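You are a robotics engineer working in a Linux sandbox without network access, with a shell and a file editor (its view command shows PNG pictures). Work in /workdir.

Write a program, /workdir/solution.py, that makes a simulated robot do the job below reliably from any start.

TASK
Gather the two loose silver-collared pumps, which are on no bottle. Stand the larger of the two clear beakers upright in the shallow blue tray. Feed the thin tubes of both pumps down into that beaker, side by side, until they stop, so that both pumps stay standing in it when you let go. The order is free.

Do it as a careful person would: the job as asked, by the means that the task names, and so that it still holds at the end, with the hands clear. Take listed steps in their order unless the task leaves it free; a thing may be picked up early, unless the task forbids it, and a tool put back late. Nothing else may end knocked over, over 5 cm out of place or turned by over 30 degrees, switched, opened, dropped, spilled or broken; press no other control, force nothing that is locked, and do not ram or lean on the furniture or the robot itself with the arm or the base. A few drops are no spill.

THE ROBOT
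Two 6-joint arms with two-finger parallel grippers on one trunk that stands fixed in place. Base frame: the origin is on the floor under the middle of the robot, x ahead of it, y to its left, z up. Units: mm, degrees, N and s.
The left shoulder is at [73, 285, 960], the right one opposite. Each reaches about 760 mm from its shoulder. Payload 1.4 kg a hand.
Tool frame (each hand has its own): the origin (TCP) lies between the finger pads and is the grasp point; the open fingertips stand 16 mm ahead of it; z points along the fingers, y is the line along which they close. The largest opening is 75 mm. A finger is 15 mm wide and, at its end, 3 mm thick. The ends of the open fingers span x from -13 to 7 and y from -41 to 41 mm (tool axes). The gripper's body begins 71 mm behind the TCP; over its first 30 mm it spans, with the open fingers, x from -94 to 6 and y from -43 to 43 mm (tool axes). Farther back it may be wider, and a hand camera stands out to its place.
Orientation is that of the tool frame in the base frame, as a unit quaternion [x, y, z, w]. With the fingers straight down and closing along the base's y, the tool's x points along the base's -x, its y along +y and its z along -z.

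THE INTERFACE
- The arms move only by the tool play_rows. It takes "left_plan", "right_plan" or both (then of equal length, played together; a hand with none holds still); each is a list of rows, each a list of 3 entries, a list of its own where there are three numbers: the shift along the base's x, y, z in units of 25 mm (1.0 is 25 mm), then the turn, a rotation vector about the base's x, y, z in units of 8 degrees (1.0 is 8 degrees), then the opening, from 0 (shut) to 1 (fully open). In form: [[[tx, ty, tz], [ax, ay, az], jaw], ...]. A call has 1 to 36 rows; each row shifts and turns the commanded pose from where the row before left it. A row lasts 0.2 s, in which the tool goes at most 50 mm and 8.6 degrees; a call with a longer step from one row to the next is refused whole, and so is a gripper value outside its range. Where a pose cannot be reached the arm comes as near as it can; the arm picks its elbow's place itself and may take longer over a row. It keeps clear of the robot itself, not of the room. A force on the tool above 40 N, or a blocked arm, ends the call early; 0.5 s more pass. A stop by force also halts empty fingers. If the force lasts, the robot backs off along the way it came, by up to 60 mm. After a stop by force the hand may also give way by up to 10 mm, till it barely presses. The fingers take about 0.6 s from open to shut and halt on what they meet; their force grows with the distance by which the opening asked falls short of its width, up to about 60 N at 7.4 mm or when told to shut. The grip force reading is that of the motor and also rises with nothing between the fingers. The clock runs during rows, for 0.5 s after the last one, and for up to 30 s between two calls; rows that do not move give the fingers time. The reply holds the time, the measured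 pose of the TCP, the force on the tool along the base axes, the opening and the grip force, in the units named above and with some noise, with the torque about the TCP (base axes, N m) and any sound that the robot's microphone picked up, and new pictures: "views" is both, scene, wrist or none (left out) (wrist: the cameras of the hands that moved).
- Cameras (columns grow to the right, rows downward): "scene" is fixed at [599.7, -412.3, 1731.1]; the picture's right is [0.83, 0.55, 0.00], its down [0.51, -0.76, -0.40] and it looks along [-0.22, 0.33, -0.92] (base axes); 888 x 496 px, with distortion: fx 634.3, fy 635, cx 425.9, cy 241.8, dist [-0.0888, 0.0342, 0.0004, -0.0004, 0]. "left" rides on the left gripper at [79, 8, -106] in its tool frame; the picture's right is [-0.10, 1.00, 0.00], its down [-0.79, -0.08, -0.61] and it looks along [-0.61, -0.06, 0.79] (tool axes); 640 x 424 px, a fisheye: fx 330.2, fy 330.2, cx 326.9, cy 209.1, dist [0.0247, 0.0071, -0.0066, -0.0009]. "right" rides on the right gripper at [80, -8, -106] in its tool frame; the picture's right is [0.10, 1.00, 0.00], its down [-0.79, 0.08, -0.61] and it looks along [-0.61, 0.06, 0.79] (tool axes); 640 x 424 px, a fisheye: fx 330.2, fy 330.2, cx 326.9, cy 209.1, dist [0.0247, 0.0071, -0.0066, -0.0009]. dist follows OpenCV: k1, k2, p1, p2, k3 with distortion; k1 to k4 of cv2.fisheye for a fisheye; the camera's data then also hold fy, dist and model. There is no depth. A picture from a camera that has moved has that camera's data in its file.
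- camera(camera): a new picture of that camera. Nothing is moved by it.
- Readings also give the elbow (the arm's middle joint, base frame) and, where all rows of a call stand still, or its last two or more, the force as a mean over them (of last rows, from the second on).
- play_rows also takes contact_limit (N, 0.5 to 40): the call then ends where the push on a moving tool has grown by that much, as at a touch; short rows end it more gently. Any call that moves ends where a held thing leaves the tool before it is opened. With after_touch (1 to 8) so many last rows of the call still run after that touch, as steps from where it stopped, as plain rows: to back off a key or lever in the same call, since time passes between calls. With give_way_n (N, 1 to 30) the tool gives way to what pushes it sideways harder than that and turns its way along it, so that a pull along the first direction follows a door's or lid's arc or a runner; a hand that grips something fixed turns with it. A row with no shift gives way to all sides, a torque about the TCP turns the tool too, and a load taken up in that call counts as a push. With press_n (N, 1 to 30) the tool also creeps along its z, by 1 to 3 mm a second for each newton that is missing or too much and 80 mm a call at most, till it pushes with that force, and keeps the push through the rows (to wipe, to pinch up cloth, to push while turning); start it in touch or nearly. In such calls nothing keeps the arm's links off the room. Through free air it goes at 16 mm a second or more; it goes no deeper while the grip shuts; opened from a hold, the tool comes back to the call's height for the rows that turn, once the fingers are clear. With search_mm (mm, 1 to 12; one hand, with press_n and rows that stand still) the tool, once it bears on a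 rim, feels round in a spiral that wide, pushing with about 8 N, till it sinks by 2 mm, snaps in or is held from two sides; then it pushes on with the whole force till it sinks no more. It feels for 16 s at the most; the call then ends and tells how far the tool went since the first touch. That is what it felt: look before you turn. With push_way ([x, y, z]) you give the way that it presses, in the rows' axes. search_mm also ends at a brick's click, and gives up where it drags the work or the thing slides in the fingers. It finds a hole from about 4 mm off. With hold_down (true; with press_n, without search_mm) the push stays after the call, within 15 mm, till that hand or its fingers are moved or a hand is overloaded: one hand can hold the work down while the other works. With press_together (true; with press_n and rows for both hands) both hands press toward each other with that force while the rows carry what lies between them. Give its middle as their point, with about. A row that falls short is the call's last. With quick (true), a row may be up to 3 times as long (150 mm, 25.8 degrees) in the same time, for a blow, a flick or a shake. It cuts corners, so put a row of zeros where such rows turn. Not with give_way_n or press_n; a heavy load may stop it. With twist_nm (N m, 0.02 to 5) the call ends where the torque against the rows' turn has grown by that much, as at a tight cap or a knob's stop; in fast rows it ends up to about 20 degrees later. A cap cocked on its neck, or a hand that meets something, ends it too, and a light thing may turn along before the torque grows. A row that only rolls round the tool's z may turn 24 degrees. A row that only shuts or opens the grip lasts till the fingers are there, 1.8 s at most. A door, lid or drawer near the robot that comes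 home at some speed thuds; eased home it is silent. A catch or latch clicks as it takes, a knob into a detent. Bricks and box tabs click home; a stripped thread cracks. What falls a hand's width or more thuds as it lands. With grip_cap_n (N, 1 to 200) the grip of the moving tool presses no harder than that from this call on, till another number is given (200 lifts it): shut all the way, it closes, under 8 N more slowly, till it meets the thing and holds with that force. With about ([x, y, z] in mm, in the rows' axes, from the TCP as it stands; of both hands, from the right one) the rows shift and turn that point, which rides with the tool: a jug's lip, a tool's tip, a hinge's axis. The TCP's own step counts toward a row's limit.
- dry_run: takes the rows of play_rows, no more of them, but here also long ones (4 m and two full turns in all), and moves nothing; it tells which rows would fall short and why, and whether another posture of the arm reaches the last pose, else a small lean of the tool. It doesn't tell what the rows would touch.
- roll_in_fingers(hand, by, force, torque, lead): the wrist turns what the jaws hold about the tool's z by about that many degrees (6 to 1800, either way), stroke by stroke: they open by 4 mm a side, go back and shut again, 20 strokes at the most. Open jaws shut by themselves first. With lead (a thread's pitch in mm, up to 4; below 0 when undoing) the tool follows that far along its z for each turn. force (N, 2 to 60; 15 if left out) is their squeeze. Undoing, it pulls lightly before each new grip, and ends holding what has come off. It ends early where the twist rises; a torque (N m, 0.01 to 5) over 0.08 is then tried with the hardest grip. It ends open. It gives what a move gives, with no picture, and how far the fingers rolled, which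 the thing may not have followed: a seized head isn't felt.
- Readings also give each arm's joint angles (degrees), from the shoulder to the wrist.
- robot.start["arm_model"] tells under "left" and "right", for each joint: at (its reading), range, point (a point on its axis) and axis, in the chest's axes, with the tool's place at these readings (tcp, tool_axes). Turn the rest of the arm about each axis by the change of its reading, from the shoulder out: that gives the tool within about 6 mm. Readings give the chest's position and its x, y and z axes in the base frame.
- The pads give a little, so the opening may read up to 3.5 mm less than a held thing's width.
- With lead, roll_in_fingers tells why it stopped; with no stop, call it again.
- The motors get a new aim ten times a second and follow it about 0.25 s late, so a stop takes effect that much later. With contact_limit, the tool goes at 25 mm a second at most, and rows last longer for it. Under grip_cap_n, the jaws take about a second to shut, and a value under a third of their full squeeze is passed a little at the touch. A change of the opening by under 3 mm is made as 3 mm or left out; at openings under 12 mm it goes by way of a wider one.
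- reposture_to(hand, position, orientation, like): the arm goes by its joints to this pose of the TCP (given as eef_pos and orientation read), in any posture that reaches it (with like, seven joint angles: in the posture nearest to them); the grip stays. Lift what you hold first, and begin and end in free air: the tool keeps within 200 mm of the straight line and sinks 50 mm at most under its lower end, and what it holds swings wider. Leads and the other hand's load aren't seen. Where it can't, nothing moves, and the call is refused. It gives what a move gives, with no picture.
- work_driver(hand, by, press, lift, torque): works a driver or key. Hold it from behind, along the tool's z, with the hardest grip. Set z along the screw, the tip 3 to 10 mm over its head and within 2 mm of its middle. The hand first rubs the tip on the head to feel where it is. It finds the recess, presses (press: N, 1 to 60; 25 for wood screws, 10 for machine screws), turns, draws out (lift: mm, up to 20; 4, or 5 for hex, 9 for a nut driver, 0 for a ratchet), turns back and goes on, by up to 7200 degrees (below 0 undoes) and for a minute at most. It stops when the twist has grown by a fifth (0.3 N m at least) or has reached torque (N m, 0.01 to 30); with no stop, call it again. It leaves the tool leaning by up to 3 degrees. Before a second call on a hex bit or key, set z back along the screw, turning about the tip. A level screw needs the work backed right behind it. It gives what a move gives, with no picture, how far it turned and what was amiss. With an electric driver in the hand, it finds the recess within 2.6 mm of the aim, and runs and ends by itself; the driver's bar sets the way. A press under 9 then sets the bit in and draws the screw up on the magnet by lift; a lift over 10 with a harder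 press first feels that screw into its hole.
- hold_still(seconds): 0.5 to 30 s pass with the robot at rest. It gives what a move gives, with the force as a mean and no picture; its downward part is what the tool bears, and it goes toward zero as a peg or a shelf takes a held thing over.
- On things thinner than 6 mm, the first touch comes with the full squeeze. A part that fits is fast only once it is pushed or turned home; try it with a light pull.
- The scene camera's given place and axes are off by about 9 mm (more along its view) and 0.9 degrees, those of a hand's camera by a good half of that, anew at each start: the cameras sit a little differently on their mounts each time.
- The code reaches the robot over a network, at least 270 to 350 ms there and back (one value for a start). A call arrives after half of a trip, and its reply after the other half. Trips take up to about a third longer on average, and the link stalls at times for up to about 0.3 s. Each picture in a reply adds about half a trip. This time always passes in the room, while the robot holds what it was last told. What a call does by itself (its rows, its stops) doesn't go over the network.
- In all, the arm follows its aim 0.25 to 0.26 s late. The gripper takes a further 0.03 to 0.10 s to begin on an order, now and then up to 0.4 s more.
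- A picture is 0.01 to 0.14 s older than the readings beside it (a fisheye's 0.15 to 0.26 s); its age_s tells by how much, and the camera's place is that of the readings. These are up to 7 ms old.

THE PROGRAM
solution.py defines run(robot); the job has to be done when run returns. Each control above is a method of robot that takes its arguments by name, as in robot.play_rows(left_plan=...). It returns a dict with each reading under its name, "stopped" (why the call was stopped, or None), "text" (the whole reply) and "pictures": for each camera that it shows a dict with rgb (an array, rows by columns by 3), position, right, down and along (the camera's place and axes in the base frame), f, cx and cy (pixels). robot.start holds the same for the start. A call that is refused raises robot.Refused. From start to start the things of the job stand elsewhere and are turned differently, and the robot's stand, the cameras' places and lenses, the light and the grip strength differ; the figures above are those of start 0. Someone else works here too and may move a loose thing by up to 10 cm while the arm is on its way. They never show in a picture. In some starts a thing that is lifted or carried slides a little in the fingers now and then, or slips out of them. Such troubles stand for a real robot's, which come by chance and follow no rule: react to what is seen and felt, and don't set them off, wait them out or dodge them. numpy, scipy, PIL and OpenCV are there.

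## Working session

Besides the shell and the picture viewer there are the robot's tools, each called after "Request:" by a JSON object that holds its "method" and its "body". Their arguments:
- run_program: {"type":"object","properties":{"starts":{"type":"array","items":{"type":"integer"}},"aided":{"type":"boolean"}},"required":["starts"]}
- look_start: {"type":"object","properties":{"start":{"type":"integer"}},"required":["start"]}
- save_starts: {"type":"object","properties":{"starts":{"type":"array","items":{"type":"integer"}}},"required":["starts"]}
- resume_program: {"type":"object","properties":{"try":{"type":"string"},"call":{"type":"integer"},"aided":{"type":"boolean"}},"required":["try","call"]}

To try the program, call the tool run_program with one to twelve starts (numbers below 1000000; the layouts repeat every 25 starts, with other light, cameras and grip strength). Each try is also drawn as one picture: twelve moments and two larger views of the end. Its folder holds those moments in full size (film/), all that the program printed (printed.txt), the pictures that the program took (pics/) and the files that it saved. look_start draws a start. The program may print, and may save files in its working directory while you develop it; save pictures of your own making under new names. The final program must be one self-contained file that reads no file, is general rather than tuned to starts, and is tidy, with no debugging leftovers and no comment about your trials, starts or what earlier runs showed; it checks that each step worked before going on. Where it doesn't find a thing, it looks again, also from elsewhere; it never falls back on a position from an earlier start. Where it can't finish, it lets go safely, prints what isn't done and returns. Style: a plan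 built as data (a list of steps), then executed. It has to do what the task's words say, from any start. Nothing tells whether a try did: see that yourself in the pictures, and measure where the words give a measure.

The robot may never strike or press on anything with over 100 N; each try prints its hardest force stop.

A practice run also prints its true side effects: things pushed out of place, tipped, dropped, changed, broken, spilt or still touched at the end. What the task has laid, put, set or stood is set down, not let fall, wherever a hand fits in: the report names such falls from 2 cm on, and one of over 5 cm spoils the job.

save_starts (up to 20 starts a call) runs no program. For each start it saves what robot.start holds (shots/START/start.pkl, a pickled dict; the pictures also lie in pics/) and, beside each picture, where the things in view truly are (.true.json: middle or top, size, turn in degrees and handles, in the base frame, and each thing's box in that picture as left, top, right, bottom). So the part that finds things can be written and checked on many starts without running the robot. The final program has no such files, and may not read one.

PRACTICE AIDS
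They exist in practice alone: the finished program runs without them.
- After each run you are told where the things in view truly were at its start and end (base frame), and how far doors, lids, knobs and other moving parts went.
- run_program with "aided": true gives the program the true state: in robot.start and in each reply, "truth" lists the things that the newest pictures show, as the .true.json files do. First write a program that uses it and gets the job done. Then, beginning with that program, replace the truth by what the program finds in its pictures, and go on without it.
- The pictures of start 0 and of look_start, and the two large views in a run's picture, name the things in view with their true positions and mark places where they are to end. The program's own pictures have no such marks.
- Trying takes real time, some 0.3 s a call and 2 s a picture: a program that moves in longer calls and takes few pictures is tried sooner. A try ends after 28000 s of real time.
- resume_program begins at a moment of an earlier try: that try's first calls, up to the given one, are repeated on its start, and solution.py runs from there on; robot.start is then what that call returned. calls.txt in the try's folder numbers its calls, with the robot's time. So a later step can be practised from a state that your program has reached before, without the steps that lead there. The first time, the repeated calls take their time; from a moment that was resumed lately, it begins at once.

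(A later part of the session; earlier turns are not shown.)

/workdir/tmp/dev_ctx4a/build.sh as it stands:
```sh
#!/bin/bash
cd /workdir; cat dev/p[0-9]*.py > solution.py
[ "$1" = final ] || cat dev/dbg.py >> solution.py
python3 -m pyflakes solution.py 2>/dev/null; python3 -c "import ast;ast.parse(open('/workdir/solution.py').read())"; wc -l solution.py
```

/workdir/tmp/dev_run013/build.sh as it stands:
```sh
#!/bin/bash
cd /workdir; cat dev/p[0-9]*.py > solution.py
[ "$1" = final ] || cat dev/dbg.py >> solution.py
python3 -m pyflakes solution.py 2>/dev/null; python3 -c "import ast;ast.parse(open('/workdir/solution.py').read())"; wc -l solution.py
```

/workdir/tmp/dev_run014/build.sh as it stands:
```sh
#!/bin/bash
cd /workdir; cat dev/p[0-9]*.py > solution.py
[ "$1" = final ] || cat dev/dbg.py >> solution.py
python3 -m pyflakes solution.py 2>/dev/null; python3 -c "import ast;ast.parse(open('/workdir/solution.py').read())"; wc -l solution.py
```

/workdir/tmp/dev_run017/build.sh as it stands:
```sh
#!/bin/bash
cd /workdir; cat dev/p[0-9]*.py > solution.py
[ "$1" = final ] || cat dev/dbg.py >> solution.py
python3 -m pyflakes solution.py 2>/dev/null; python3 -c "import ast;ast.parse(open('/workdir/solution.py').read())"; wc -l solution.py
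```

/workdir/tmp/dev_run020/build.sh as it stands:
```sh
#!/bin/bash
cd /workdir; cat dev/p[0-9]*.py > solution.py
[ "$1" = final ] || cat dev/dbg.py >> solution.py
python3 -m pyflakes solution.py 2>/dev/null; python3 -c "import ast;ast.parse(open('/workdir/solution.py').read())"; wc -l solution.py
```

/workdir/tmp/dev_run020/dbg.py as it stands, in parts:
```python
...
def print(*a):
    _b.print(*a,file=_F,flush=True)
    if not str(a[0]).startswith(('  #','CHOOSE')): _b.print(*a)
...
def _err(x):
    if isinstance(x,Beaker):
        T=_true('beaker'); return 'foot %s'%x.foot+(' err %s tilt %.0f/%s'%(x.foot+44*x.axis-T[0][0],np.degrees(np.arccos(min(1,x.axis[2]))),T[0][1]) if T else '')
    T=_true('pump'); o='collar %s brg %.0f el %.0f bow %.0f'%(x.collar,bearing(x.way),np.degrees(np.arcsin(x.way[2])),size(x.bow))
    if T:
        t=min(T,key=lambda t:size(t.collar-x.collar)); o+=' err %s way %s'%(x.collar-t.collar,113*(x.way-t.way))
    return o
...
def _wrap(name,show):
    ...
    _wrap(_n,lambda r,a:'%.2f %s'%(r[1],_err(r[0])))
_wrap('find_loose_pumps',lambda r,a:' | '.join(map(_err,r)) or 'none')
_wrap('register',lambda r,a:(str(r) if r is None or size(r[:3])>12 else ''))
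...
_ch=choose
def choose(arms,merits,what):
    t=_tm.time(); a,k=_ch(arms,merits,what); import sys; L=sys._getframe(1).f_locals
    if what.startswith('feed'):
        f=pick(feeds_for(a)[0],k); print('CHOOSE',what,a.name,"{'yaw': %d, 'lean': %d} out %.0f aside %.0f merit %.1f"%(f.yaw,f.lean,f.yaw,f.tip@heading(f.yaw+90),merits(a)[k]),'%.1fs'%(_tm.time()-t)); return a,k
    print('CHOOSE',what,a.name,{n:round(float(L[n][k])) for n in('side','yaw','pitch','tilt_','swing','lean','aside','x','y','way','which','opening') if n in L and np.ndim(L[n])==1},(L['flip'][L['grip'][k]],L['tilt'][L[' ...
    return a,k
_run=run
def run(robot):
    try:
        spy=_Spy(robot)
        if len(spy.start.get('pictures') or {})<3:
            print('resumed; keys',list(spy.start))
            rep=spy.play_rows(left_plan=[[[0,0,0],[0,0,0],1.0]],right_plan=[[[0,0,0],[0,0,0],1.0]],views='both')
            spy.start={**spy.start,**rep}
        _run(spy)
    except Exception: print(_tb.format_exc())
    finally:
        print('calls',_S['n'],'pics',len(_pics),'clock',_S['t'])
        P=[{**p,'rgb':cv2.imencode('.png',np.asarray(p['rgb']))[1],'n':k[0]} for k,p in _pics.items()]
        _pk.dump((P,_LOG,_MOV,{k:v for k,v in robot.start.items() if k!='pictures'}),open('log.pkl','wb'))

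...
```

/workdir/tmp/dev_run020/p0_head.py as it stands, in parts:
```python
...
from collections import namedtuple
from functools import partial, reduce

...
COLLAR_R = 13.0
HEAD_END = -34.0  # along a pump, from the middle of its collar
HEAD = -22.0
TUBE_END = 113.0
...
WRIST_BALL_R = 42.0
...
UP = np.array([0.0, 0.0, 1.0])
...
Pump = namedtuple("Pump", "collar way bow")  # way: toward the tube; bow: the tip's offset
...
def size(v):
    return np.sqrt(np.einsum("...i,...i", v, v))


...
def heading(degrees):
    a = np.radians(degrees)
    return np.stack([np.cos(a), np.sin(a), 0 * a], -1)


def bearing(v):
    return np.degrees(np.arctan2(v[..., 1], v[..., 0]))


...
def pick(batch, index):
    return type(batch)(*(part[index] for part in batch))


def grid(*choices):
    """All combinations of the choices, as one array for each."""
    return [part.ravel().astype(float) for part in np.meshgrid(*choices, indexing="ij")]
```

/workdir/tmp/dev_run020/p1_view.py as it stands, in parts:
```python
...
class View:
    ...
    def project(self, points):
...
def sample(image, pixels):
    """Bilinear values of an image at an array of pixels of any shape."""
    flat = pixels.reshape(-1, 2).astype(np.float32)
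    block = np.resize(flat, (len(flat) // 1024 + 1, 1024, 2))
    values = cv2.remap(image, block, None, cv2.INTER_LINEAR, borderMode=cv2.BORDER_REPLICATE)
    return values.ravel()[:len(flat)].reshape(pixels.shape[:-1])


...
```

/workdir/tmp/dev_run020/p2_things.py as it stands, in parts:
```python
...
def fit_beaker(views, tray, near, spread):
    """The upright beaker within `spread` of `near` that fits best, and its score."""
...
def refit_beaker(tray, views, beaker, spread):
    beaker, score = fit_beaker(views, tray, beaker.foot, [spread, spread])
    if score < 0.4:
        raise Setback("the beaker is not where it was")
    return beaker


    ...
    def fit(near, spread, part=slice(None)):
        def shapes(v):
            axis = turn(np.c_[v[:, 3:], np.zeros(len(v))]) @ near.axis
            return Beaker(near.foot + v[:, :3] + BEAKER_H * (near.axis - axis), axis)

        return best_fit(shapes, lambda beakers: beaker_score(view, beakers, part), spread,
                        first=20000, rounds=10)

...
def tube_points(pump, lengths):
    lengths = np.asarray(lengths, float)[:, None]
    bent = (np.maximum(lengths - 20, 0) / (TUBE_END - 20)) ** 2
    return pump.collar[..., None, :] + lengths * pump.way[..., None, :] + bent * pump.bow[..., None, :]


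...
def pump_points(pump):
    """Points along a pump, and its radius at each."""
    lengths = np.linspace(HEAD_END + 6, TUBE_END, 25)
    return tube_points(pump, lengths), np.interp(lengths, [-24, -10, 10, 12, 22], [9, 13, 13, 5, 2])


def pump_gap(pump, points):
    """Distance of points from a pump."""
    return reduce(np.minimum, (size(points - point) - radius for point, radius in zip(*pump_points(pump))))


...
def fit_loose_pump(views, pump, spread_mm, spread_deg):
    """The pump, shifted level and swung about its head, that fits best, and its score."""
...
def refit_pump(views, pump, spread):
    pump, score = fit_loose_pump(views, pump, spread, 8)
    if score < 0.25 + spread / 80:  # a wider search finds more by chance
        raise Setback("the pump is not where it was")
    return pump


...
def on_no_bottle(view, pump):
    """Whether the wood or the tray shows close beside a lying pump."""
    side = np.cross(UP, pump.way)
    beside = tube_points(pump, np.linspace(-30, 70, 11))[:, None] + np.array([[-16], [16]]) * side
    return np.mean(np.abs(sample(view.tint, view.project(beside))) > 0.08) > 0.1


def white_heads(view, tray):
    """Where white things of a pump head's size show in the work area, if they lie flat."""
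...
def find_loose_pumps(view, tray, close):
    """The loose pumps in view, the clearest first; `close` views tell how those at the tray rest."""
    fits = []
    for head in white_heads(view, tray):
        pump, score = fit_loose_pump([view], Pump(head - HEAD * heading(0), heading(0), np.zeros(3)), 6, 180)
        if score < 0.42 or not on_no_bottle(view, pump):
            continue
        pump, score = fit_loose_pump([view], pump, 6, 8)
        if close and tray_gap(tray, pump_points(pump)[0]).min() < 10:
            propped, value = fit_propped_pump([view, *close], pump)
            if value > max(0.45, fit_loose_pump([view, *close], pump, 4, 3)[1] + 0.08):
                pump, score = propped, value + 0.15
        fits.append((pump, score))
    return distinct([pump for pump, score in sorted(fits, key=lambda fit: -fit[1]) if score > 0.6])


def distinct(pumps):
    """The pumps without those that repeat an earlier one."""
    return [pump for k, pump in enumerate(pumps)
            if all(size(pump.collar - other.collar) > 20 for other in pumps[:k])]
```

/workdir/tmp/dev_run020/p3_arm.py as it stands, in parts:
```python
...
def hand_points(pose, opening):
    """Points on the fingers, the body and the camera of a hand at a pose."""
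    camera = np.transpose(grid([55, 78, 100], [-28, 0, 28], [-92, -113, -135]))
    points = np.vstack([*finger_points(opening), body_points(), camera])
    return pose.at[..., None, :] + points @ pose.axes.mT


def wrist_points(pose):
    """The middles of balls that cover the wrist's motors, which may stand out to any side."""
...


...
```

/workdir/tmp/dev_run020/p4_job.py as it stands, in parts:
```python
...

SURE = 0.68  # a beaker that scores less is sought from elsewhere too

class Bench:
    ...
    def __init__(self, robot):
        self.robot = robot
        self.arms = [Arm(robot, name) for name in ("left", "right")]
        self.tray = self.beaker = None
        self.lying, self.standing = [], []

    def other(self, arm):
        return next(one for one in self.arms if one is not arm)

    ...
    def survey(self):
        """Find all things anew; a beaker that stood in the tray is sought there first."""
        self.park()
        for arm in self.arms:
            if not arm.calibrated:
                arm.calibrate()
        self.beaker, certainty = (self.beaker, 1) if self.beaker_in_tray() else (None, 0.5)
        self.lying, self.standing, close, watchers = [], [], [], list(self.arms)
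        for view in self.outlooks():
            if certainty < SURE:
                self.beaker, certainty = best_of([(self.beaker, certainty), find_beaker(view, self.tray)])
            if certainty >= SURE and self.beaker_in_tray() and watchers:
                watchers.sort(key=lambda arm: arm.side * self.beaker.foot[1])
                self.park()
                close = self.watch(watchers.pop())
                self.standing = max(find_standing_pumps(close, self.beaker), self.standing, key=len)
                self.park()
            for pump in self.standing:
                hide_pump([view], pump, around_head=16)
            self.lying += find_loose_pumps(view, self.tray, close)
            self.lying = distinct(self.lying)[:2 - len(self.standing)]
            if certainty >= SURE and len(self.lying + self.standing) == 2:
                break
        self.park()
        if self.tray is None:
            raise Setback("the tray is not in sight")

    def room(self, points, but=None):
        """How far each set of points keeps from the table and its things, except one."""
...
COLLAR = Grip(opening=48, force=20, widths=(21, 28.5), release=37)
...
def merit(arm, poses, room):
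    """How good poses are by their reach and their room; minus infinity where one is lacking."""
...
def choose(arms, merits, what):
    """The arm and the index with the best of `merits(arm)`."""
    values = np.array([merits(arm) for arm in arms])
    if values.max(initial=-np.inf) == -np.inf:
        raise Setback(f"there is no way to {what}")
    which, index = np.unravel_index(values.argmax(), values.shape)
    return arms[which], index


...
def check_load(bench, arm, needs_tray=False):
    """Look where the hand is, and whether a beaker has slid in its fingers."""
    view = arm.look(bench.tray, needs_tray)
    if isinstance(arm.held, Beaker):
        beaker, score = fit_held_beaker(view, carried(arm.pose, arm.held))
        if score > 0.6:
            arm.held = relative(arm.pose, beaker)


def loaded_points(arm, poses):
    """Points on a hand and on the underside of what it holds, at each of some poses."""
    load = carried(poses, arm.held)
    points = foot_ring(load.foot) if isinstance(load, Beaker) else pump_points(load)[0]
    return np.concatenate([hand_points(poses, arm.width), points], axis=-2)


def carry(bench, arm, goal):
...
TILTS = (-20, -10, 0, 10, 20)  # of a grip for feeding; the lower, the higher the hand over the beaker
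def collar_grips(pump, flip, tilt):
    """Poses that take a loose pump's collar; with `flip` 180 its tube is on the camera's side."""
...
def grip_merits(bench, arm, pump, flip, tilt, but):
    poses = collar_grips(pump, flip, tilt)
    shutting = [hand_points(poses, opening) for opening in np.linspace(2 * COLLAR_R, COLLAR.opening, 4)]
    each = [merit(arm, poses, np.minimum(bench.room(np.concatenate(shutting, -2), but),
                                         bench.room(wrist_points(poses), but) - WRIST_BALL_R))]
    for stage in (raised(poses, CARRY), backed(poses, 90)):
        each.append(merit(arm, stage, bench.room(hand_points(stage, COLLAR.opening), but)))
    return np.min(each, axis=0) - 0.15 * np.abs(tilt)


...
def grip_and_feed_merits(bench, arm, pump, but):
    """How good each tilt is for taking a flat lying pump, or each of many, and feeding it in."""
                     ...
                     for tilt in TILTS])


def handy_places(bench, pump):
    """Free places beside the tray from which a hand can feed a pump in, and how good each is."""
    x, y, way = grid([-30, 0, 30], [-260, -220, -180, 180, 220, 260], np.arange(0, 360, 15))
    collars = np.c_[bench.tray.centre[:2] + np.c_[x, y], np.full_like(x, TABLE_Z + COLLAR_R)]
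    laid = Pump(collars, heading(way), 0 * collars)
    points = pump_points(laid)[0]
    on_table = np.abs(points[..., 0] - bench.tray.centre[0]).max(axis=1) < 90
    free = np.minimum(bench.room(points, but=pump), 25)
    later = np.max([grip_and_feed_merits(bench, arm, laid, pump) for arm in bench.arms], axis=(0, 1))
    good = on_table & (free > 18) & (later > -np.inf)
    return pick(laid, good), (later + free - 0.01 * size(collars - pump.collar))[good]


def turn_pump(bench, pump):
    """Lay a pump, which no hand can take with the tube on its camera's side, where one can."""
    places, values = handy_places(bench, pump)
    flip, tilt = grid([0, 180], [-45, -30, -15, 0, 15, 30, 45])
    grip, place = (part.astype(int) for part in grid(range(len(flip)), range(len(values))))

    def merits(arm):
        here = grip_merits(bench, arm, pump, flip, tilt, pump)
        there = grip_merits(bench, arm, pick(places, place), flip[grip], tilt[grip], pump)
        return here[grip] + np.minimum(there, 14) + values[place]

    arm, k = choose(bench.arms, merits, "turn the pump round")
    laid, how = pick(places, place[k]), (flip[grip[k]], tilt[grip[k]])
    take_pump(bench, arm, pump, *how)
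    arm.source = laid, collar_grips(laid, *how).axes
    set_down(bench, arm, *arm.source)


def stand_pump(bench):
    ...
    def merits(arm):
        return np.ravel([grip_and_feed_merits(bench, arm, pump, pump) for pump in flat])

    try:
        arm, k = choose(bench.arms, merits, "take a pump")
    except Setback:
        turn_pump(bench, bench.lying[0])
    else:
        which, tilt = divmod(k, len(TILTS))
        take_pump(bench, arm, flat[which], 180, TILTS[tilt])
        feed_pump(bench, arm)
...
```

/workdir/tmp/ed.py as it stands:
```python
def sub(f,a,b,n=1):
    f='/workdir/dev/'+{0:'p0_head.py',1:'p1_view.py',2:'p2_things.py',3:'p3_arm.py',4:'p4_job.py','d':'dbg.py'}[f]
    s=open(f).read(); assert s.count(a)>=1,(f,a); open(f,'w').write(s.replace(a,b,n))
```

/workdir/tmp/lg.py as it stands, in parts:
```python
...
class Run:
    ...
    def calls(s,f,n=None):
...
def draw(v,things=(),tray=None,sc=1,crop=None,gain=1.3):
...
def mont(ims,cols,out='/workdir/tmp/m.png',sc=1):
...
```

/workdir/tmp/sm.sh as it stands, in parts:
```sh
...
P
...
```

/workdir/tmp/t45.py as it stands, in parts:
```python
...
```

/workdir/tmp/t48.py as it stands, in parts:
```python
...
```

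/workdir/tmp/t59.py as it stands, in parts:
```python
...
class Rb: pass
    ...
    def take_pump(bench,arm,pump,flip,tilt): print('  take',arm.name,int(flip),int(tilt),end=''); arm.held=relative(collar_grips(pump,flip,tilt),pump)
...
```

```bash
cd /workdir; cat > tmp/t61.py <<'E'
import resource,cProfile,pstats,sys
pr=cProfile.Profile(); pr.enable()
exec(open('tmp/t59.py').read())
pr.disable()
print('peak MB',resource.getrusage(resource.RUSAGE_SELF).ru_maxrss/1024)
pstats.Stats(pr).sort_stats('cumtime').print_stats(22)
E
python3 tmp/t61.py 021_start58 2>&1 | cut -c1-150 | grep -v '^$'
```

```text
021_start58 [489.  -2.] first -73  take right 0 0 lay [ -30. -220.] -60  take right 180 -20 feed yaw 75 lean 24 aside -6 merit 21.2 26s
peak MB 728.75
         2181604 function calls (2165051 primitive calls) in 27.797 seconds
   Ordered by: cumulative time
   List reduced from 2561 to 22 due to restriction <22>
   ncalls  tottime  percall  cumtime  percall filename:lineno(function)
    516/1    0.036    0.000   27.817   27.817 {built-in method builtins.exec}
        2    0.000    0.000   25.573   12.786 <string>:1252(stand_pump)
        1    0.000    0.000   20.217   20.217 <string>:1234(turn_pump)
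       34    0.152    0.004   18.723    0.551 <string>:1126(grip_merits)
      261    0.933    0.004   16.776    0.064 <string>:961(room)
        6    0.001    0.000   15.437    2.573 <string>:1213(grip_and_feed_merits)
        3    0.000    0.000   15.054    5.018 <string>:994(choose)
      509    0.004    0.000   11.580    0.023 <string>:445(pump_gap)
      509    0.510    0.001   11.523    0.023 {built-in method _functools.reduce}
    13234    5.094    0.000   11.013    0.001 <string>:447(<genexpr>)
        1    0.000    0.000   10.304   10.304 <string>:1221(handy_places)
        2    0.003    0.002    9.913    4.956 <string>:1240(merits)
      226    0.005    0.000    7.842    0.035 <string>:985(merit)
      226    0.010    0.000    7.836    0.035 <string>:754(solve)
      228    0.764    0.003    7.829    0.034 <string>:700(solve)
       31    0.010    0.000    6.832    0.220 <string>:1158(feed_merits)
    21835    1.504    0.000    6.679    0.000 <string>:49(size)
        4    0.000    0.000    5.141    1.285 <string>:1258(merits)
    21835    5.136    0.000    5.136    0.000 {built-in method numpy._core._multiarray_umath.c_einsum}
      522    1.541    0.003    4.030    0.008 <string>:238(tray_gap)
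     3987    0.791    0.000    3.772    0.001 <string>:62(turn_of)
```

```bash
cd /workdir; cat > tmp/e70.py <<'E'
exec(open('/workdir/tmp/ed.py').read())
sub(2,'''    """Distance of points from a pump."""
    return reduce(np.minimum, (size(points - point) - radius for point, radius in zip(*pump_points(pump))))
''','''    """Distance of points from a pump's head, collar and tube, each taken as a rounded rod."""
    ends = tube_points(pump, [HEAD_END + 6, -10, 10, TUBE_END])
    gaps = []
    for start, rod, radius in zip(ends, np.diff(ends, axis=0), (9, COLLAR_R, 2)):
        off = points - start
        gaps.append(size(off - np.clip(off @ rod / (rod @ rod), 0, 1)[..., None] * rod) - radius)
    return np.min(gaps, axis=0)
''')
sub(0,'from functools import partial, reduce','from functools import partial')
sub(4,'''    """The arm and the index with the best of `merits(arm)`."""''','''    """The arm and the indices with the best of `merits(arm)`."""''')
sub(4,'''    which, index = np.unravel_index(values.argmax(), values.shape)
    return arms[which], index
''','''    which, *indices = np.unravel_index(values.argmax(), values.shape)
    return arms[which], *indices
''')
sub(4,'''    shutting = [hand_points(poses, opening) for opening in np.linspace(2 * COLLAR_R, COLLAR.opening, 4)]
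    each = [merit(arm, poses, np.minimum(bench.room(np.concatenate(shutting, -2), but),
                                         bench.room(wrist_points(poses), but) - WRIST_BALL_R))]
''','''    rooms = [bench.room(hand_points(poses, opening), but)
             for opening in np.linspace(2 * COLLAR_R, COLLAR.opening, 4)]
    rooms.append(bench.room(wrist_points(poses), but) - WRIST_BALL_R)
    each = [merit(arm, poses, np.min(rooms, axis=0))]
''')
sub(4,'''    later = np.max([grip_and_feed_merits(bench, arm, laid, pump) for arm in bench.arms], axis=(0, 1))
    good = on_table & (free > 18) & (later > -np.inf)
    return pick(laid, good), (later + free - 0.01 * size(collars - pump.collar))[good]
''','''    good = on_table & (free > 18)
    laid, values = pick(laid, good), (free - 0.01 * size(collars - pump.collar))[good]
    values += np.max([grip_and_feed_merits(bench, arm, laid, pump) for arm in bench.arms], axis=(0, 1))
    return pick(laid, values > -np.inf), values[values > -np.inf]
''')
sub(4,'''    flip, tilt = grid([0, 180], [-45, -30, -15, 0, 15, 30, 45])
    grip, place = (part.astype(int) for part in grid(range(len(flip)), range(len(values))))

    def merits(arm):
        here = grip_merits(bench, arm, pump, flip, tilt, pump)
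        there = grip_merits(bench, arm, pick(places, place), flip[grip], tilt[grip], pump)
        return here[grip] + np.minimum(there, 14) + values[place]

    arm, k = choose(bench.arms, merits, "turn the pump round")
    laid, how = pick(places, place[k]), (flip[grip[k]], tilt[grip[k]])
    take_pump(bench, arm, pump, *how)
    arm.source = laid, collar_grips(laid, *how).axes
''','''    flip, tilt = grid([0, 180], [-45, -30, -15, 0, 15, 30, 45])

    def merits(arm):
        table = grip_merits(bench, arm, pump, flip, tilt, pump)[:, None] + values
        for k in np.flatnonzero(np.isfinite(table).any(axis=1)):
            table[k] += np.minimum(grip_merits(bench, arm, places, flip[k], tilt[k], pump), 14)
        return table

    arm, grip, place = choose(bench.arms, merits, "turn the pump round")
    laid = pick(places, place)
    take_pump(bench, arm, pump, flip[grip], tilt[grip])
    arm.source = laid, collar_grips(laid, flip[grip], tilt[grip]).axes
''')
sub(4,'''        return np.ravel([grip_and_feed_merits(bench, arm, pump, pump) for pump in flat])

    try:
        arm, k = choose(bench.arms, merits, "take a pump")
    except Setback:
        turn_pump(bench, bench.lying[0])
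    else:
        which, tilt = divmod(k, len(TILTS))
''','''        return [grip_and_feed_merits(bench, arm, pump, pump) for pump in flat]

    try:
        arm, which, tilt = choose(bench.arms, merits, "take a pump")
    except Setback:
        turn_pump(bench, bench.lying[0])
    else:
''')
sub('d',"a,k=_ch(arms,merits,what); import sys;","a,*K=_ch(arms,merits,what); k=K[0]; import sys;")
s=open('/workdir/dev/dbg.py').read()
i=s.index("    print('CHOOSE',what,a.name,{n:round"); j=s.index("_run=run")
s=s[:i]+'''    print('CHOOSE',what,a.name,(int(L['flip'][k]),int(L['tilt'][k]),pick(L['places'],K[1]).collar,round(bearing(L['places'].way[K[1]]))) if 'places' in L else TILTS[K[1]] if 'flat' in L else {n:round(float(L[n][k])) for n in('side','yaw','pitch','swing')},'%.1fs'%(_tm.time()-t))
    return a,*K
'''+s[j:]
s=s.replace("print('calls',_S['n'],'pics',len(_pics),'clock',_S['t'])","import resource; print('calls',_S['n'],'clock',_S['t'],'peak MB',resource.getrusage(resource.RUSAGE_SELF).ru_maxrss//1024,'cpu %.0f'%_tm.process_time())")
open('/workdir/dev/dbg.py','w').write(s)
E
python3 tmp/t59.py 021_start58 021_start53 021_start62 020_start52 021_start61 > tmp/before.txt; python3 tmp/e70.py; grep -n "reduce" dev/p*.py; python3 tmp/t61.py 021_start58 2>&1 | cut -c1-150 | grep -v '^$' | head -24; cat tmp/before.txt;  python3 tmp/t59.py 021_start58 021_start53 021_start62 020_start52 021_start61
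```

```text
021_start58 [489.  -2.] first -73  take right 0 0 lay [ -30. -220.] -60  take right 180 -20 feed yaw 75 lean 24 aside -6 merit 21.2 7s
peak MB 191.63671875
         2190938 function calls (2174389 primitive calls) in 7.902 seconds
   Ordered by: cumulative time
   List reduced from 2565 to 22 due to restriction <22>
   ncalls  tottime  percall  cumtime  percall filename:lineno(function)
    516/1    0.029    0.000    7.916    7.916 {built-in method builtins.exec}
        2    0.000    0.000    6.613    3.307 <string>:1259(stand_pump)
        6    0.001    0.000    5.515    0.919 <string>:1219(grip_and_feed_merits)
        1    0.000    0.000    4.227    4.227 <string>:1241(turn_pump)
       37    0.003    0.000    3.890    0.105 <string>:1131(grip_merits)
      235    0.004    0.000    3.355    0.014 <string>:990(merit)
      235    0.006    0.000    3.350    0.014 <string>:759(solve)
      237    0.311    0.001    3.347    0.014 <string>:705(solve)
        3    0.000    0.000    3.290    1.097 <string>:999(choose)
        1    0.000    0.000    3.228    3.228 <string>:1227(handy_places)
      384    0.215    0.001    2.872    0.007 <string>:966(room)
       31    0.007    0.000    2.714    0.088 <string>:1164(feed_merits)
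        4    0.000    0.000    2.291    0.573 <string>:1265(merits)
     4257    0.314    0.000    1.463    0.000 <string>:62(turn_of)
      768    0.440    0.001    1.366    0.002 <string>:238(tray_gap)
      632    0.824    0.001    1.240    0.002 <string>:445(pump_gap)
    23766    1.178    0.000    1.178    0.000 {method 'reduce' of 'numpy.ufunc' objects}
     4257    0.575    0.000    1.047    0.000 <string>:688(chain)
021_start58 [489.  -2.] first -73  take right 0 0 lay [ -30. -220.] -60  take right 180 -20 feed yaw 75 lean 24 aside -6 merit 21.2 22s
021_start53 [548. -42.] first -67  take right 0 15 lay [ -30. -180.] -60  take right 180 -10 feed yaw 75 lean 24 aside -0 merit 21.9 21s
021_start62 [447.  -3.] first -82  take right 0 0 lay [ -30. -180.] -45  take right 180 -20 feed yaw 75 lean 24 aside -6 merit 22.5 19s
020_start52 [532.  33.] first -78  take right 0 15 lay [ -30. -180.] -60  take right 180 0 feed yaw 90 lean 24 aside -0 merit 9.6 17s
021_start61 [438.  78.] first -72  take right 0 0 lay [ -30. -180.] -60  take right 180 -10 feed yaw 90 lean 24 aside -6 merit 21.9 22s
021_start58 [489.  -2.] first -73  take right 0 0 lay [ -30. -220.] -60  take right 180 -20 feed yaw 75 lean 24 aside -6 merit 21.2 6s
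021_start53 [548. -42.] first -67  take right 0 15 lay [ -30. -180.] -60  take right 180 -10 feed yaw 75 lean 24 aside -0 merit 21.4 6s
021_start62 [447.  -3.] first -82  take right 0 0 lay [ -30. -180.] -45  take right 180 -20 feed yaw 75 lean 24 aside -6 merit 22.5 6s
020_start52 [532.  33.] first -78  take right 0 15 lay [ -30. -180.] -60  take right 180 0 feed yaw 90 lean 24 aside -0 merit 9.8 6s
021_start61 [438.  78.] first -72  take right 0 0 lay [ -30. -180.] -60  take right 180 -10 feed yaw 90 lean 24 aside -6 merit 21.9 6s
```

```bash
cd /workdir; rm -f runs/021_start57/log.pkl; mkdir -p tmp/cut; mv runs/021_start57 tmp/cut/; tmp/sm.sh runs/021_* | grep -v -e "take the beaker" -e "fit_beaker 0.[012]" -e "take a pump" -e "turn the pump" -e "^The job" -e "^calls" -e "left yaw -75, lean 24 out -75 aside -0 merit 23.4"; python3 tmp/t48.py 021 | cut -c1-170; python3 tmp/t45.py 021 | cut -c1-130
```

```text
== runs/021_start50
  #91 t296 register None (0.1s)
  #94 t301 register None (0.0s)
     feed the tube in right yaw 90, lean 24 out 90 aside -0 merit 22.0
== runs/021_start51
Setback: the beaker is not where it was
     feed the tube in right yaw 75, lean 24 out 75 aside -6 merit 20.3
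== runs/021_start53
Setback: the beaker is not where it was
  #19 t57 fit_beaker 0.47 foot [ 613.  -377.1  780. ] (0.2s)
  #122 t393 fit_loose_pump 0.49 collar [ 521.7 -233.   793. ] brg -60 el 0 bow 2 (0.1s)
     feed the tube in right yaw 75, lean 24 out 75 aside -0 merit 18.6
== runs/021_start54
  #114 t375 fit_loose_pump 0.50 collar [ 441.4 -166.4  793. ] brg -49 el 0 bow 8 (0.1s)
     feed the tube in right yaw 90, lean 24 out 90 aside 6 merit 21.9
== runs/021_start55
Setback: the beaker is not where it was
     feed the tube in right yaw 75, lean 24 out 75 aside -6 merit 22.4
== runs/021_start58
  #93 t304 register None (0.0s)
     feed the tube in right yaw 75, lean 24 out 75 aside -6 merit 21.4
== runs/021_start59
  #13 t33 fit_beaker 0.47 foot [ 529.7 -278.4  780. ] (1.0s)
  #96 t308 register None (0.0s)
     feed the tube in right yaw 90, lean 24 out 90 aside -0 merit 22.8
  #136 t432 fit_held_pump 0.53 collar [482.7   7.4 923. ] brg -94 el -61 bow 7 (0.8s)
== runs/021_start60
  #88 t312 register None (0.0s)
  #91 t318 register None (0.0s)
     feed the tube in right yaw 90, lean 24 out 90 aside 6 merit 21.9
== runs/021_start61
  #14 t35 fit_beaker 0.51 foot [ 515.8 -185.1  780. ] (0.2s)
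  #121 t382 fit_loose_pump 0.49 collar [ 403.7 -109.7  793. ] brg -61 el 0 bow 3 (0.1s)
     feed the tube in right yaw 90, lean 24 out 90 aside -6 merit 20.7
== runs/021_start62
  #19 slide right calls 2 miss [-1.6 -1.2 -6.3] w 5.1
  #40 slide left calls 2 miss [ 6.6 -2.3  0.2] w 48.1
     feed the tube in right yaw 90, lean 24 out 90 aside 6 merit 21.9
== runs/021_start63
     feed the tube in right yaw 60, lean 24 out 60 aside 6 merit 19.5
021_start50 beaker [465. -53.] [('left', '-75', '24'), ('right', '90', '24')] lean1 brg -79 moved1 0 moved2 1 final [85, -60]
021_start51 beaker [495.  17.] [('left', '-75', '24'), ('right', '75', '24')] lean1 brg -77 moved1 2 moved2 0 final [-79, 62]
021_start53 beaker [551. -41.] [('left', '-75', '24'), ('right', '75', '24')] lean1 brg -68 moved1 1 moved2 5 final [59, -82]
021_start54 beaker [470.  21.] [('left', '-75', '24'), ('right', '90', '24')] lean1 brg -78 moved1 1 moved2 1 final [-79, 100]
021_start55 beaker [458. -32.] [('left', '-75', '24'), ('right', '75', '24')] lean1 brg -82 moved1 1 moved2 1 final [52, -84]
021_start58 beaker [490.   1.] [('left', '-75', '24'), ('right', '75', '24')] lean1 brg -76 moved1 3 moved2 3 final [-54, 65]
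021_start59 beaker [482. -25.] [('left', '-75', '24'), ('right', '90', '24')] lean1 brg -74 moved1 1 moved2 0 final [91, -75]
021_start60 beaker [475.   3.] [('left', '-75', '24'), ('right', '90', '24')] lean1 brg -78 moved1 0 moved2 2 final [-74, 89]
021_start61 beaker [441.  81.] [('left', '-75', '24'), ('right', '90', '24')] lean1 brg -71 moved1 1 moved2 2 final [-72, 72]
021_start62 beaker [450.  -4.] [('left', '-75', '24'), ('right', '90', '24')] lean1 brg -81 moved1 1 moved2 1 final [101, -84]
021_start63 beaker [465.  73.] [('left', '-75', '24'), ('right', '60', '24')] lean1 brg -78 moved1 1 moved2 1 final [-80, 58]
beaker20 14 med 0.85 0.72(021/54#7) 0.75(021/61#7) 0.80(021/62#7) 0.81(021/51#7) 0.82(021/50#7) 0.84(021/53#14) 0.85(021/53#7)
beaker8 14 med 0.72 0.07(021/51#9) 0.20(021/53#9) 0.20(021/55#9) 0.57(021/61#9) 0.67(021/53#16) 0.67(021/54#9) 0.70(021/63#9)
beaker7 11 med 0.71 0.47(021/53#19) 0.47(021/59#13) 0.51(021/61#14) 0.63(021/55#19) 0.66(021/54#12) 0.71(021/63#12) 0.73(021/58#12
beaker25 111 med 0.75 0.62(021/51#165) 0.64(021/54#64) 0.65(021/51#153) 0.66(021/53#161) 0.66(021/58#64) 0.66(021/58#76) 0.66(021/
pump20 33 med 0.84 0.73(021/54#109) 0.75(021/53#42) 0.75(021/62#34) 0.76(021/61#116) 0.78(021/53#117) 0.79(021/50#118) 0.82(021/55
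pump8 33 med 0.84 0.76(021/61#118) 0.77(021/53#119) 0.78(021/54#111) 0.80(021/63#112) 0.81(021/55#43) 0.81(021/59#40) 0.81(021/61#
pump7 33 med 0.78 0.49(021/53#122) 0.49(021/61#121) 0.50(021/54#114) 0.61(021/51#126) 0.64(021/62#112) 0.70(021/63#115) 0.73(021/6
held24 22 med 0.95 0.84(021/63#126) 0.85(021/51#137) 0.86(021/50#133) 0.90(021/58#124) 0.92(021/50#51) 0.92(021/55#56) 0.93(021/53
held16 22 med 0.83 0.53(021/59#136) 0.57(021/50#141) 0.68(021/51#147) 0.69(021/55#136) 0.72(021/61#140) 0.73(021/58#132) 0.73(021/
held12 22 med 0.81 0.58(021/51#154) 0.64(021/61#147) 0.67(021/62#136) 0.71(021/60#141) 0.77(021/55#143) 0.78(021/50#148) 0.78(021/
held6 33 med 0.94 0.63(021/58#138) 0.67(021/58#131) 0.75(021/50#147) 0.81(021/62#135) 0.84(021/59#142) 0.85(021/53#149) 0.86(021/6
```

```bash
cd /workdir; cat > tmp/t62.py <<'E'
exec(open('tmp/lg.py').read())
import collections
S=collections.defaultdict(list)
for d in sorted(glob.glob('runs/01[1-37-9]_*')+glob.glob('runs/02*')):
    try: R=Run(d)
    except Exception: continue
    for e in R.L:
        if e['f']=='fit_beaker' and len(e['a'][3])==2 and e['a'][3][0]==e['a'][3][1]: S['beaker%s'%e['a'][3][0]].append(round(float(e['r'][1]),2))
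        if e['f']=='fit_loose_pump': S['pump%s'%e['a'][2]].append(round(float(e['r'][1]),2))
for k,v in S.items(): print(k,len(v),sorted(v)[:26])
E
python3 tmp/t62.py; grep -n "" runs/021_start50/dbg.txt | sed -n '1,200p' | grep -v "fit_held\|slide\|carry" | cut -c1-150 | sed -n '14,45p'
```

```text
beaker20 62 [0.71, 0.72, 0.73, 0.74, 0.75, 0.75, 0.78, 0.78, 0.78, 0.79, 0.79, 0.79, 0.79, 0.8, 0.8, 0.8, 0.81, 0.81, 0.81, 0.81, 0.82, 0.82, 0.82, 0.82, 0.82, 0.82]
beaker8 62 [0.05, 0.05, 0.07, 0.08, 0.08, 0.09, 0.1, 0.11, 0.15, 0.16, 0.16, 0.2, 0.2, 0.52, 0.53, 0.57, 0.57, 0.59, 0.6, 0.6, 0.6, 0.61, 0.62, 0.64, 0.64, 0.65]
beaker6 14 [0.52, 0.54, 0.57, 0.58, 0.63, 0.65, 0.67, 0.7, 0.76, 0.78, 0.8, 0.8, 0.82, 0.83]
beaker25 518 [0.53, 0.57, 0.59, 0.59, 0.6, 0.6, 0.6, 0.61, 0.61, 0.61, 0.62, 0.62, 0.62, 0.63, 0.63, 0.63, 0.63, 0.63, 0.63, 0.64, 0.64, 0.64, 0.64, 0.64, 0.64, 0.64]
pump20 158 [0.61, 0.62, 0.64, 0.66, 0.66, 0.71, 0.73, 0.74, 0.75, 0.75, 0.75, 0.75, 0.76, 0.76, 0.76, 0.77, 0.77, 0.78, 0.78, 0.78, 0.78, 0.78, 0.79, 0.79, 0.79, 0.79]
pump8 158 [0.69, 0.74, 0.74, 0.75, 0.76, 0.76, 0.76, 0.77, 0.77, 0.77, 0.77, 0.77, 0.77, 0.77, 0.78, 0.78, 0.78, 0.78, 0.78, 0.78, 0.78, 0.78, 0.79, 0.79, 0.79, 0.79]
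pump6 44 [0.57, 0.58, 0.6, 0.62, 0.64, 0.67, 0.68, 0.71, 0.72, 0.73, 0.74, 0.74, 0.74, 0.74, 0.74, 0.75, 0.75, 0.75, 0.75, 0.76, 0.76, 0.76, 0.77, 0.78, 0.78, 0.78]
beaker7 35 [0.47, 0.47, 0.49, 0.51, 0.53, 0.55, 0.56, 0.58, 0.58, 0.59, 0.6, 0.61, 0.62, 0.63, 0.64, 0.66, 0.67, 0.68, 0.71, 0.73, 0.74, 0.78, 0.78, 0.78, 0.78, 0.79]
pump7 114 [0.46, 0.48, 0.49, 0.49, 0.5, 0.52, 0.58, 0.6, 0.61, 0.62, 0.64, 0.64, 0.64, 0.65, 0.65, 0.66, 0.69, 0.69, 0.7, 0.7, 0.71, 0.72, 0.73, 0.73, 0.73, 0.73]
21:CHOOSE take a pump left {} 0 6.0s
22:  #34 t112 register [-16.6  -6.6  -3.    0.2  -2.7   0.5] (0.4s)
23:  #34 t112 fit_loose_pump 0.86 collar [430.2 106.  793. ] brg -180 el 0 bow 6 (0.2s)
24:  #38 t120 fit_loose_pump 0.82 collar [429.  106.5 793. ] brg -179 el 0 bow 4 (0.2s)
26:  #41 t125 fit_loose_pump 0.75 collar [430.4 107.1 793. ] brg -179 el 0 bow 4 (0.1s)
27:CHOOSE feed the tube in left {'yaw': -75, 'lean': 24} out -75 aside -0 merit 23.4 0.2s
30:  #50 t158 fit_beaker 0.83 foot [464.9 -52.7 784. ] (0.2s)
32:  #57 t174 fit_beaker 0.78 foot [464.7 -52.7 784. ] (0.3s)
35:  #64 t189 fit_beaker 0.68 foot [465.2 -53.5 784. ] (0.3s)
37:  #76 t229 fit_beaker 0.72 foot [464.8 -53.2 784. ] (1.9s)
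38:  #76 t229 fit_standing_pump 0.88 collar [470.9 -77.1 887.3] brg 99 el -60 bow 4 (3.3s)
39:  #76 t229 fit_standing_pump 0.31 collar [468.4 -77.6 888.1] brg 102 el -62 bow 4 (2.6s)
40:  #77 t238 find_loose_pumps collar [ 407.3 -202.8  793. ] brg 1 el 0 bow 5 (14.2s)
41:CHOOSE turn the pump round right {} (np.float64(0.0), np.float64(0.0), (array([ 434.7, -274.3,  793. ]), array([ 0.5, -0.9,  0. ]))) 70.2s
42:  #80 t270 fit_loose_pump 0.96 collar [ 407.9 -201.7  793. ] brg 0 el 0 bow 5 (0.1s)
43:  #82 t275 fit_loose_pump 0.97 collar [ 408.3 -202.6  793. ] brg 1 el 0 bow 5 (0.1s)
45:  #86 t281 fit_loose_pump 0.87 collar [ 407.  -201.8  793. ] brg 1 el 0 bow 1 (0.1s)
47:  #91 t296 register None (0.1s)
49:  #94 t301 register None (0.0s)
51:  #105 t333 fit_beaker 0.75 foot [466. -53. 784.] (0.3s)
52:  #105 t333 fit_standing_pump 0.82 collar [471.3 -76.9 887.6] brg 98 el -60 bow 6 (1.1s)
53:  #105 t333 fit_standing_pump 0.25 collar [470.9 -75.7 887.4] brg 102 el -60 bow 3 (0.9s)
54:  #106 t341 find_loose_pumps none (6.2s)
55:  #113 t372 fit_beaker 0.80 foot [465.5 -52.8 784. ] (0.3s)
56:  #113 t372 fit_standing_pump 0.89 collar [470.1 -75.5 888. ] brg 99 el -60 bow 5 (1.2s)
57:  #113 t372 fit_standing_pump 0.17 collar [438.3 -23.  881.7] brg -60 el -56 bow 6 (1.5s)
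58:  #114 t381 find_loose_pumps collar [ 435.2 -270.8  793. ] brg -60 el 0 bow 6 (0.4s)
59:CHOOSE take a pump right {} -20 2.6s
60:  #118 t396 fit_loose_pump 0.79 collar [ 432.2 -269.3  793. ] brg -60 el 0 bow 4 (0.1s)
61:  #120 t401 fit_loose_pump 0.82 collar [ 432.4 -271.3  793. ] brg -59 el 0 bow 2 (0.1s)
63:  #123 t406 fit_loose_pump 0.81 collar [ 433.3 -272.6  793. ] brg -61 el 0 bow 8 (0.1s)
64:CHOOSE feed the tube in right {'yaw': 90, 'lean': 24} out 90 aside -0 merit 22.0 0.4s
```

```bash
cd /workdir; cat > tmp/t63.py <<'E'
exec(open('tmp/lg.py').read())
R=Run('runs/021_start50')
ims=[]
for e,a,r in R.calls('find_loose_pumps',[106,114]):
    v,tray=a[0],a[1]
    H=white_heads(v,tray)
    print(e['n'],v.n,v.fisheye)
    for head in H:
        p,s=fit_loose_pump([v], Pump(head - HEAD * heading(0), heading(0), np.zeros(3)), 6, 180)
        p2,s2=fit_loose_pump([v],p,6,8)
        if s>.3: print('  ',head,'%.2f %.2f'%(s,s2),on_no_bottle(v,p),p2.collar,bearing(p2.way).round())
    ims.append(draw(v,r,sc=2,crop=(np.array([450,-250,790.]),600,500)))
mont(ims,2)
E
python3 tmp/t63.py
```

```text
106 101 False
   [ 420.8 -254.3  793. ] 0.85 0.85 False [ 433.2 -270.6  793. ] -60.0
   [ 330.8 -130.3  793. ] 0.44 0.45 True [ 352.5 -138.3  793. ] -7.0
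114 108 True
   [ 426.8 -258.3  793. ] 0.90 0.90 True [ 435.2 -270.8  793. ] -60.0
```

View /workdir/tmp/m.png

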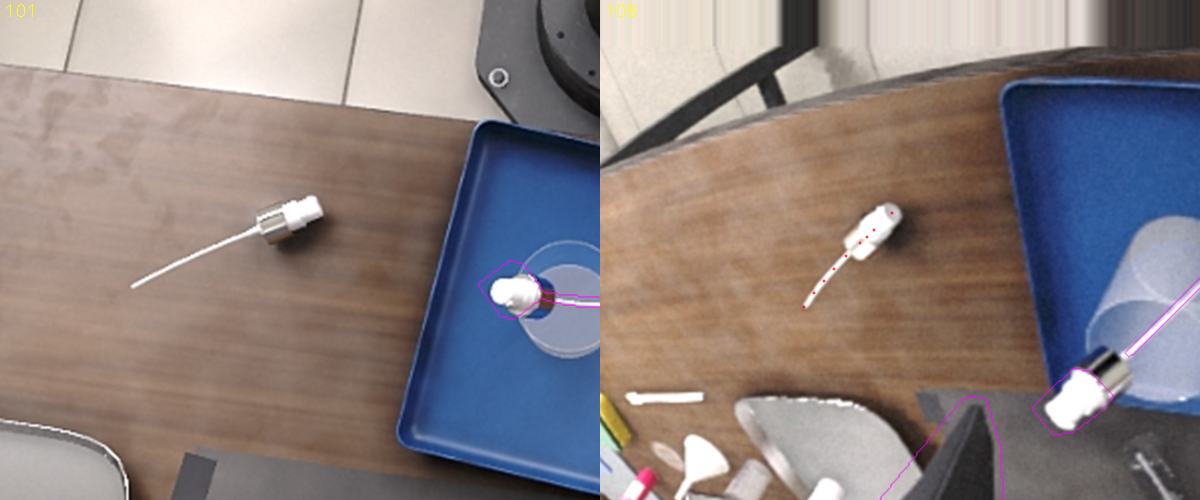

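```bash
cd /workdir; cat > tmp/t64.py <<'E'
exec(open('tmp/lg.py').read())
import json
out=[]
def cands(v,tray,tag,known):
    for head in white_heads(v,tray):
        p,s=fit_loose_pump([v], Pump(head - HEAD * heading(0), heading(0), np.zeros(3)), 6, 180)
        if s<.42: continue
        p,s=fit_loose_pump([v],p,6,8)
        if s<.52: continue
        side = np.cross(UP, p.way)
        beside = tube_points(p, np.linspace(-30, 70, 11))[:, None] + np.array([[-16], [16]]) * side
        t=np.sort(np.abs(sample(v.tint, v.project(beside))).ravel())
        d=p.collar-tray.centre
        out.append((tag,round(float(s),2),round(float(t[-3]),3),round(float(t[11]),3),d[:2].round().tolist(),v.fisheye))
ds=sorted(glob.glob('runs/017_*')+glob.glob('runs/02*'))
for d in ds[int(sys.argv[1])::2]:
    R=Run(d)
    for e,a,r in R.calls('find_loose_pumps'): cands(a[0],a[1],d[5:]+'#%d'%e['n'],r)
pickle.dump(out,open('tmp/t64_%s.pkl'%sys.argv[1],'wb'))
E
python3 tmp/t64.py 0 & python3 tmp/t64.py 1; wait; python3 - <<'E'
import pickle
o=pickle.load(open('/workdir/tmp/t64_0.pkl','rb'))+pickle.load(open('/workdir/tmp/t64_1.pkl','rb'))
print(len(o))
true=[x for x in o if -110<x[4][0]<70 and abs(x[4][1])<290 and x[1]>.6]
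rest=[x for x in o if x not in true]
print('true',len(true)); [print(x) for x in sorted(true,key=lambda x:x[2])[:6]]
print('lowest true scores',sorted(x[1] for x in true)[:10])
print('rest',len(rest)); [print(x) for x in sorted(rest,key=lambda x:-x[1])[:22]]
E
```

```text
164
true 155
('021_start50#106', 0.85, 0.075, 0.056, [-32.0, -216.0], False)
('020_start56#107', 0.78, 0.093, 0.045, [-32.0, -184.0], False)
('020_start47#5', 0.8, 0.101, 0.087, [-30.0, 130.0], False)
('020_start47#34', 0.8, 0.101, 0.089, [-30.0, 130.0], False)
('020_start56#33', 0.83, 0.102, 0.072, [-39.0, -144.0], False)
('020_start56#5', 0.83, 0.104, 0.068, [-39.0, -144.0], False)
lowest true scores [0.78, 0.79, 0.8, 0.8, 0.8, 0.82, 0.83, 0.83, 0.83, 0.83]
rest 9
('021_start55#109', 0.62, 0.38, 0.189, [-110.0, -85.0], False)
('021_start55#155', 0.61, 0.384, 0.194, [-110.0, -85.0], False)
('020_start47#106', 0.57, 0.202, 0.184, [-23.0, -193.0], False)
('017_start41#107', 0.54, 0.436, 0.346, [-126.0, -57.0], False)
('017_start41#77', 0.53, 0.439, 0.385, [-126.0, -57.0], False)
('017_start41#5', 0.52, 0.439, 0.364, [-126.0, -57.0], False)
('017_start41#32', 0.52, 0.429, 0.374, [-126.0, -56.0], False)
('021_start51#41', 0.52, 0.41, 0.358, [-123.0, -61.0], False)
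('021_start51#117', 0.52, 0.425, 0.379, [-123.0, -60.0], False)
```

```bash
cd /workdir; cat > tmp/e71.py <<'E'
exec(open('/workdir/tmp/ed.py').read())
sub(2,'''    beaker, score = fit_beaker(views, tray, beaker.foot, [spread, spread])
    if score < 0.4:
''','''    beaker, score = fit_beaker(views, tray, beaker.foot, [spread, spread])
    if score < 0.3 + spread / 250:  # a wider search finds more by chance
''')
sub(2,'''    if score < 0.25 + spread / 80:  # a wider search finds more by chance
''','''    if score < 0.25 + spread / 80:
''')
sub(2,'''    """The loose pumps in view, the clearest first; `close` views tell how those at the tray rest."""''',
'''    """The loose pumps in view, with their scores; `close` views tell how those at the tray rest."""''')
sub(2,'''        fits.append((pump, score))
    return distinct([pump for pump, score in sorted(fits, key=lambda fit: -fit[1]) if score > 0.6])


def distinct(pumps):
    """The pumps without those that repeat an earlier one."""
    return [pump for k, pump in enumerate(pumps)
            if all(size(pump.collar - other.collar) > 20 for other in pumps[:k])]
''','''        if score > 0.6:
            fits.append((pump, score))
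    return fits


def distinct(fits):
    """Pumps with their scores, the clearest first, without those that repeat a clearer one."""
    fits = sorted(fits, key=lambda fit: -fit[1])
    return [(pump, score) for k, (pump, score) in enumerate(fits)
            if all(size(pump.collar - other.collar) > 20 for other, _ in fits[:k])]
''')
sub(4,"SURE = 0.68  # a beaker that scores less is sought from elsewhere too","SURE = 0.68  # a thing that scores less is sought from elsewhere too")
sub(4,'''        self.lying, self.standing, close, watchers = [], [], [], list(self.arms)
''','''        self.lying, self.standing = [], []
        loose, close, watchers = [], [], list(self.arms)
''')
sub(4,'''            self.lying += find_loose_pumps(view, self.tray, close)
            self.lying = distinct(self.lying)[:2 - len(self.standing)]
            if certainty >= SURE and len(self.lying + self.standing) == 2:
                break
''','''            loose = distinct(loose + find_loose_pumps(view, self.tray, close))[:2 - len(self.standing)]
            self.lying = [pump for pump, _ in loose]
            if certainty >= SURE and len(self.standing) + sum(score >= SURE for _, score in loose) == 2:
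                break
''')
sub('d',"""_wrap('find_loose_pumps',lambda r,a:' | '.join(map(_err,r)) or 'none')""","""_wrap('find_loose_pumps',lambda r,a:' | '.join('%.2f '%s+_err(p) for p,s in r) or 'none')""")
E
python3 tmp/e71.py; dev/build.sh; awk 'length>110' dev/p*.py
```

```text
1447 solution.py
```

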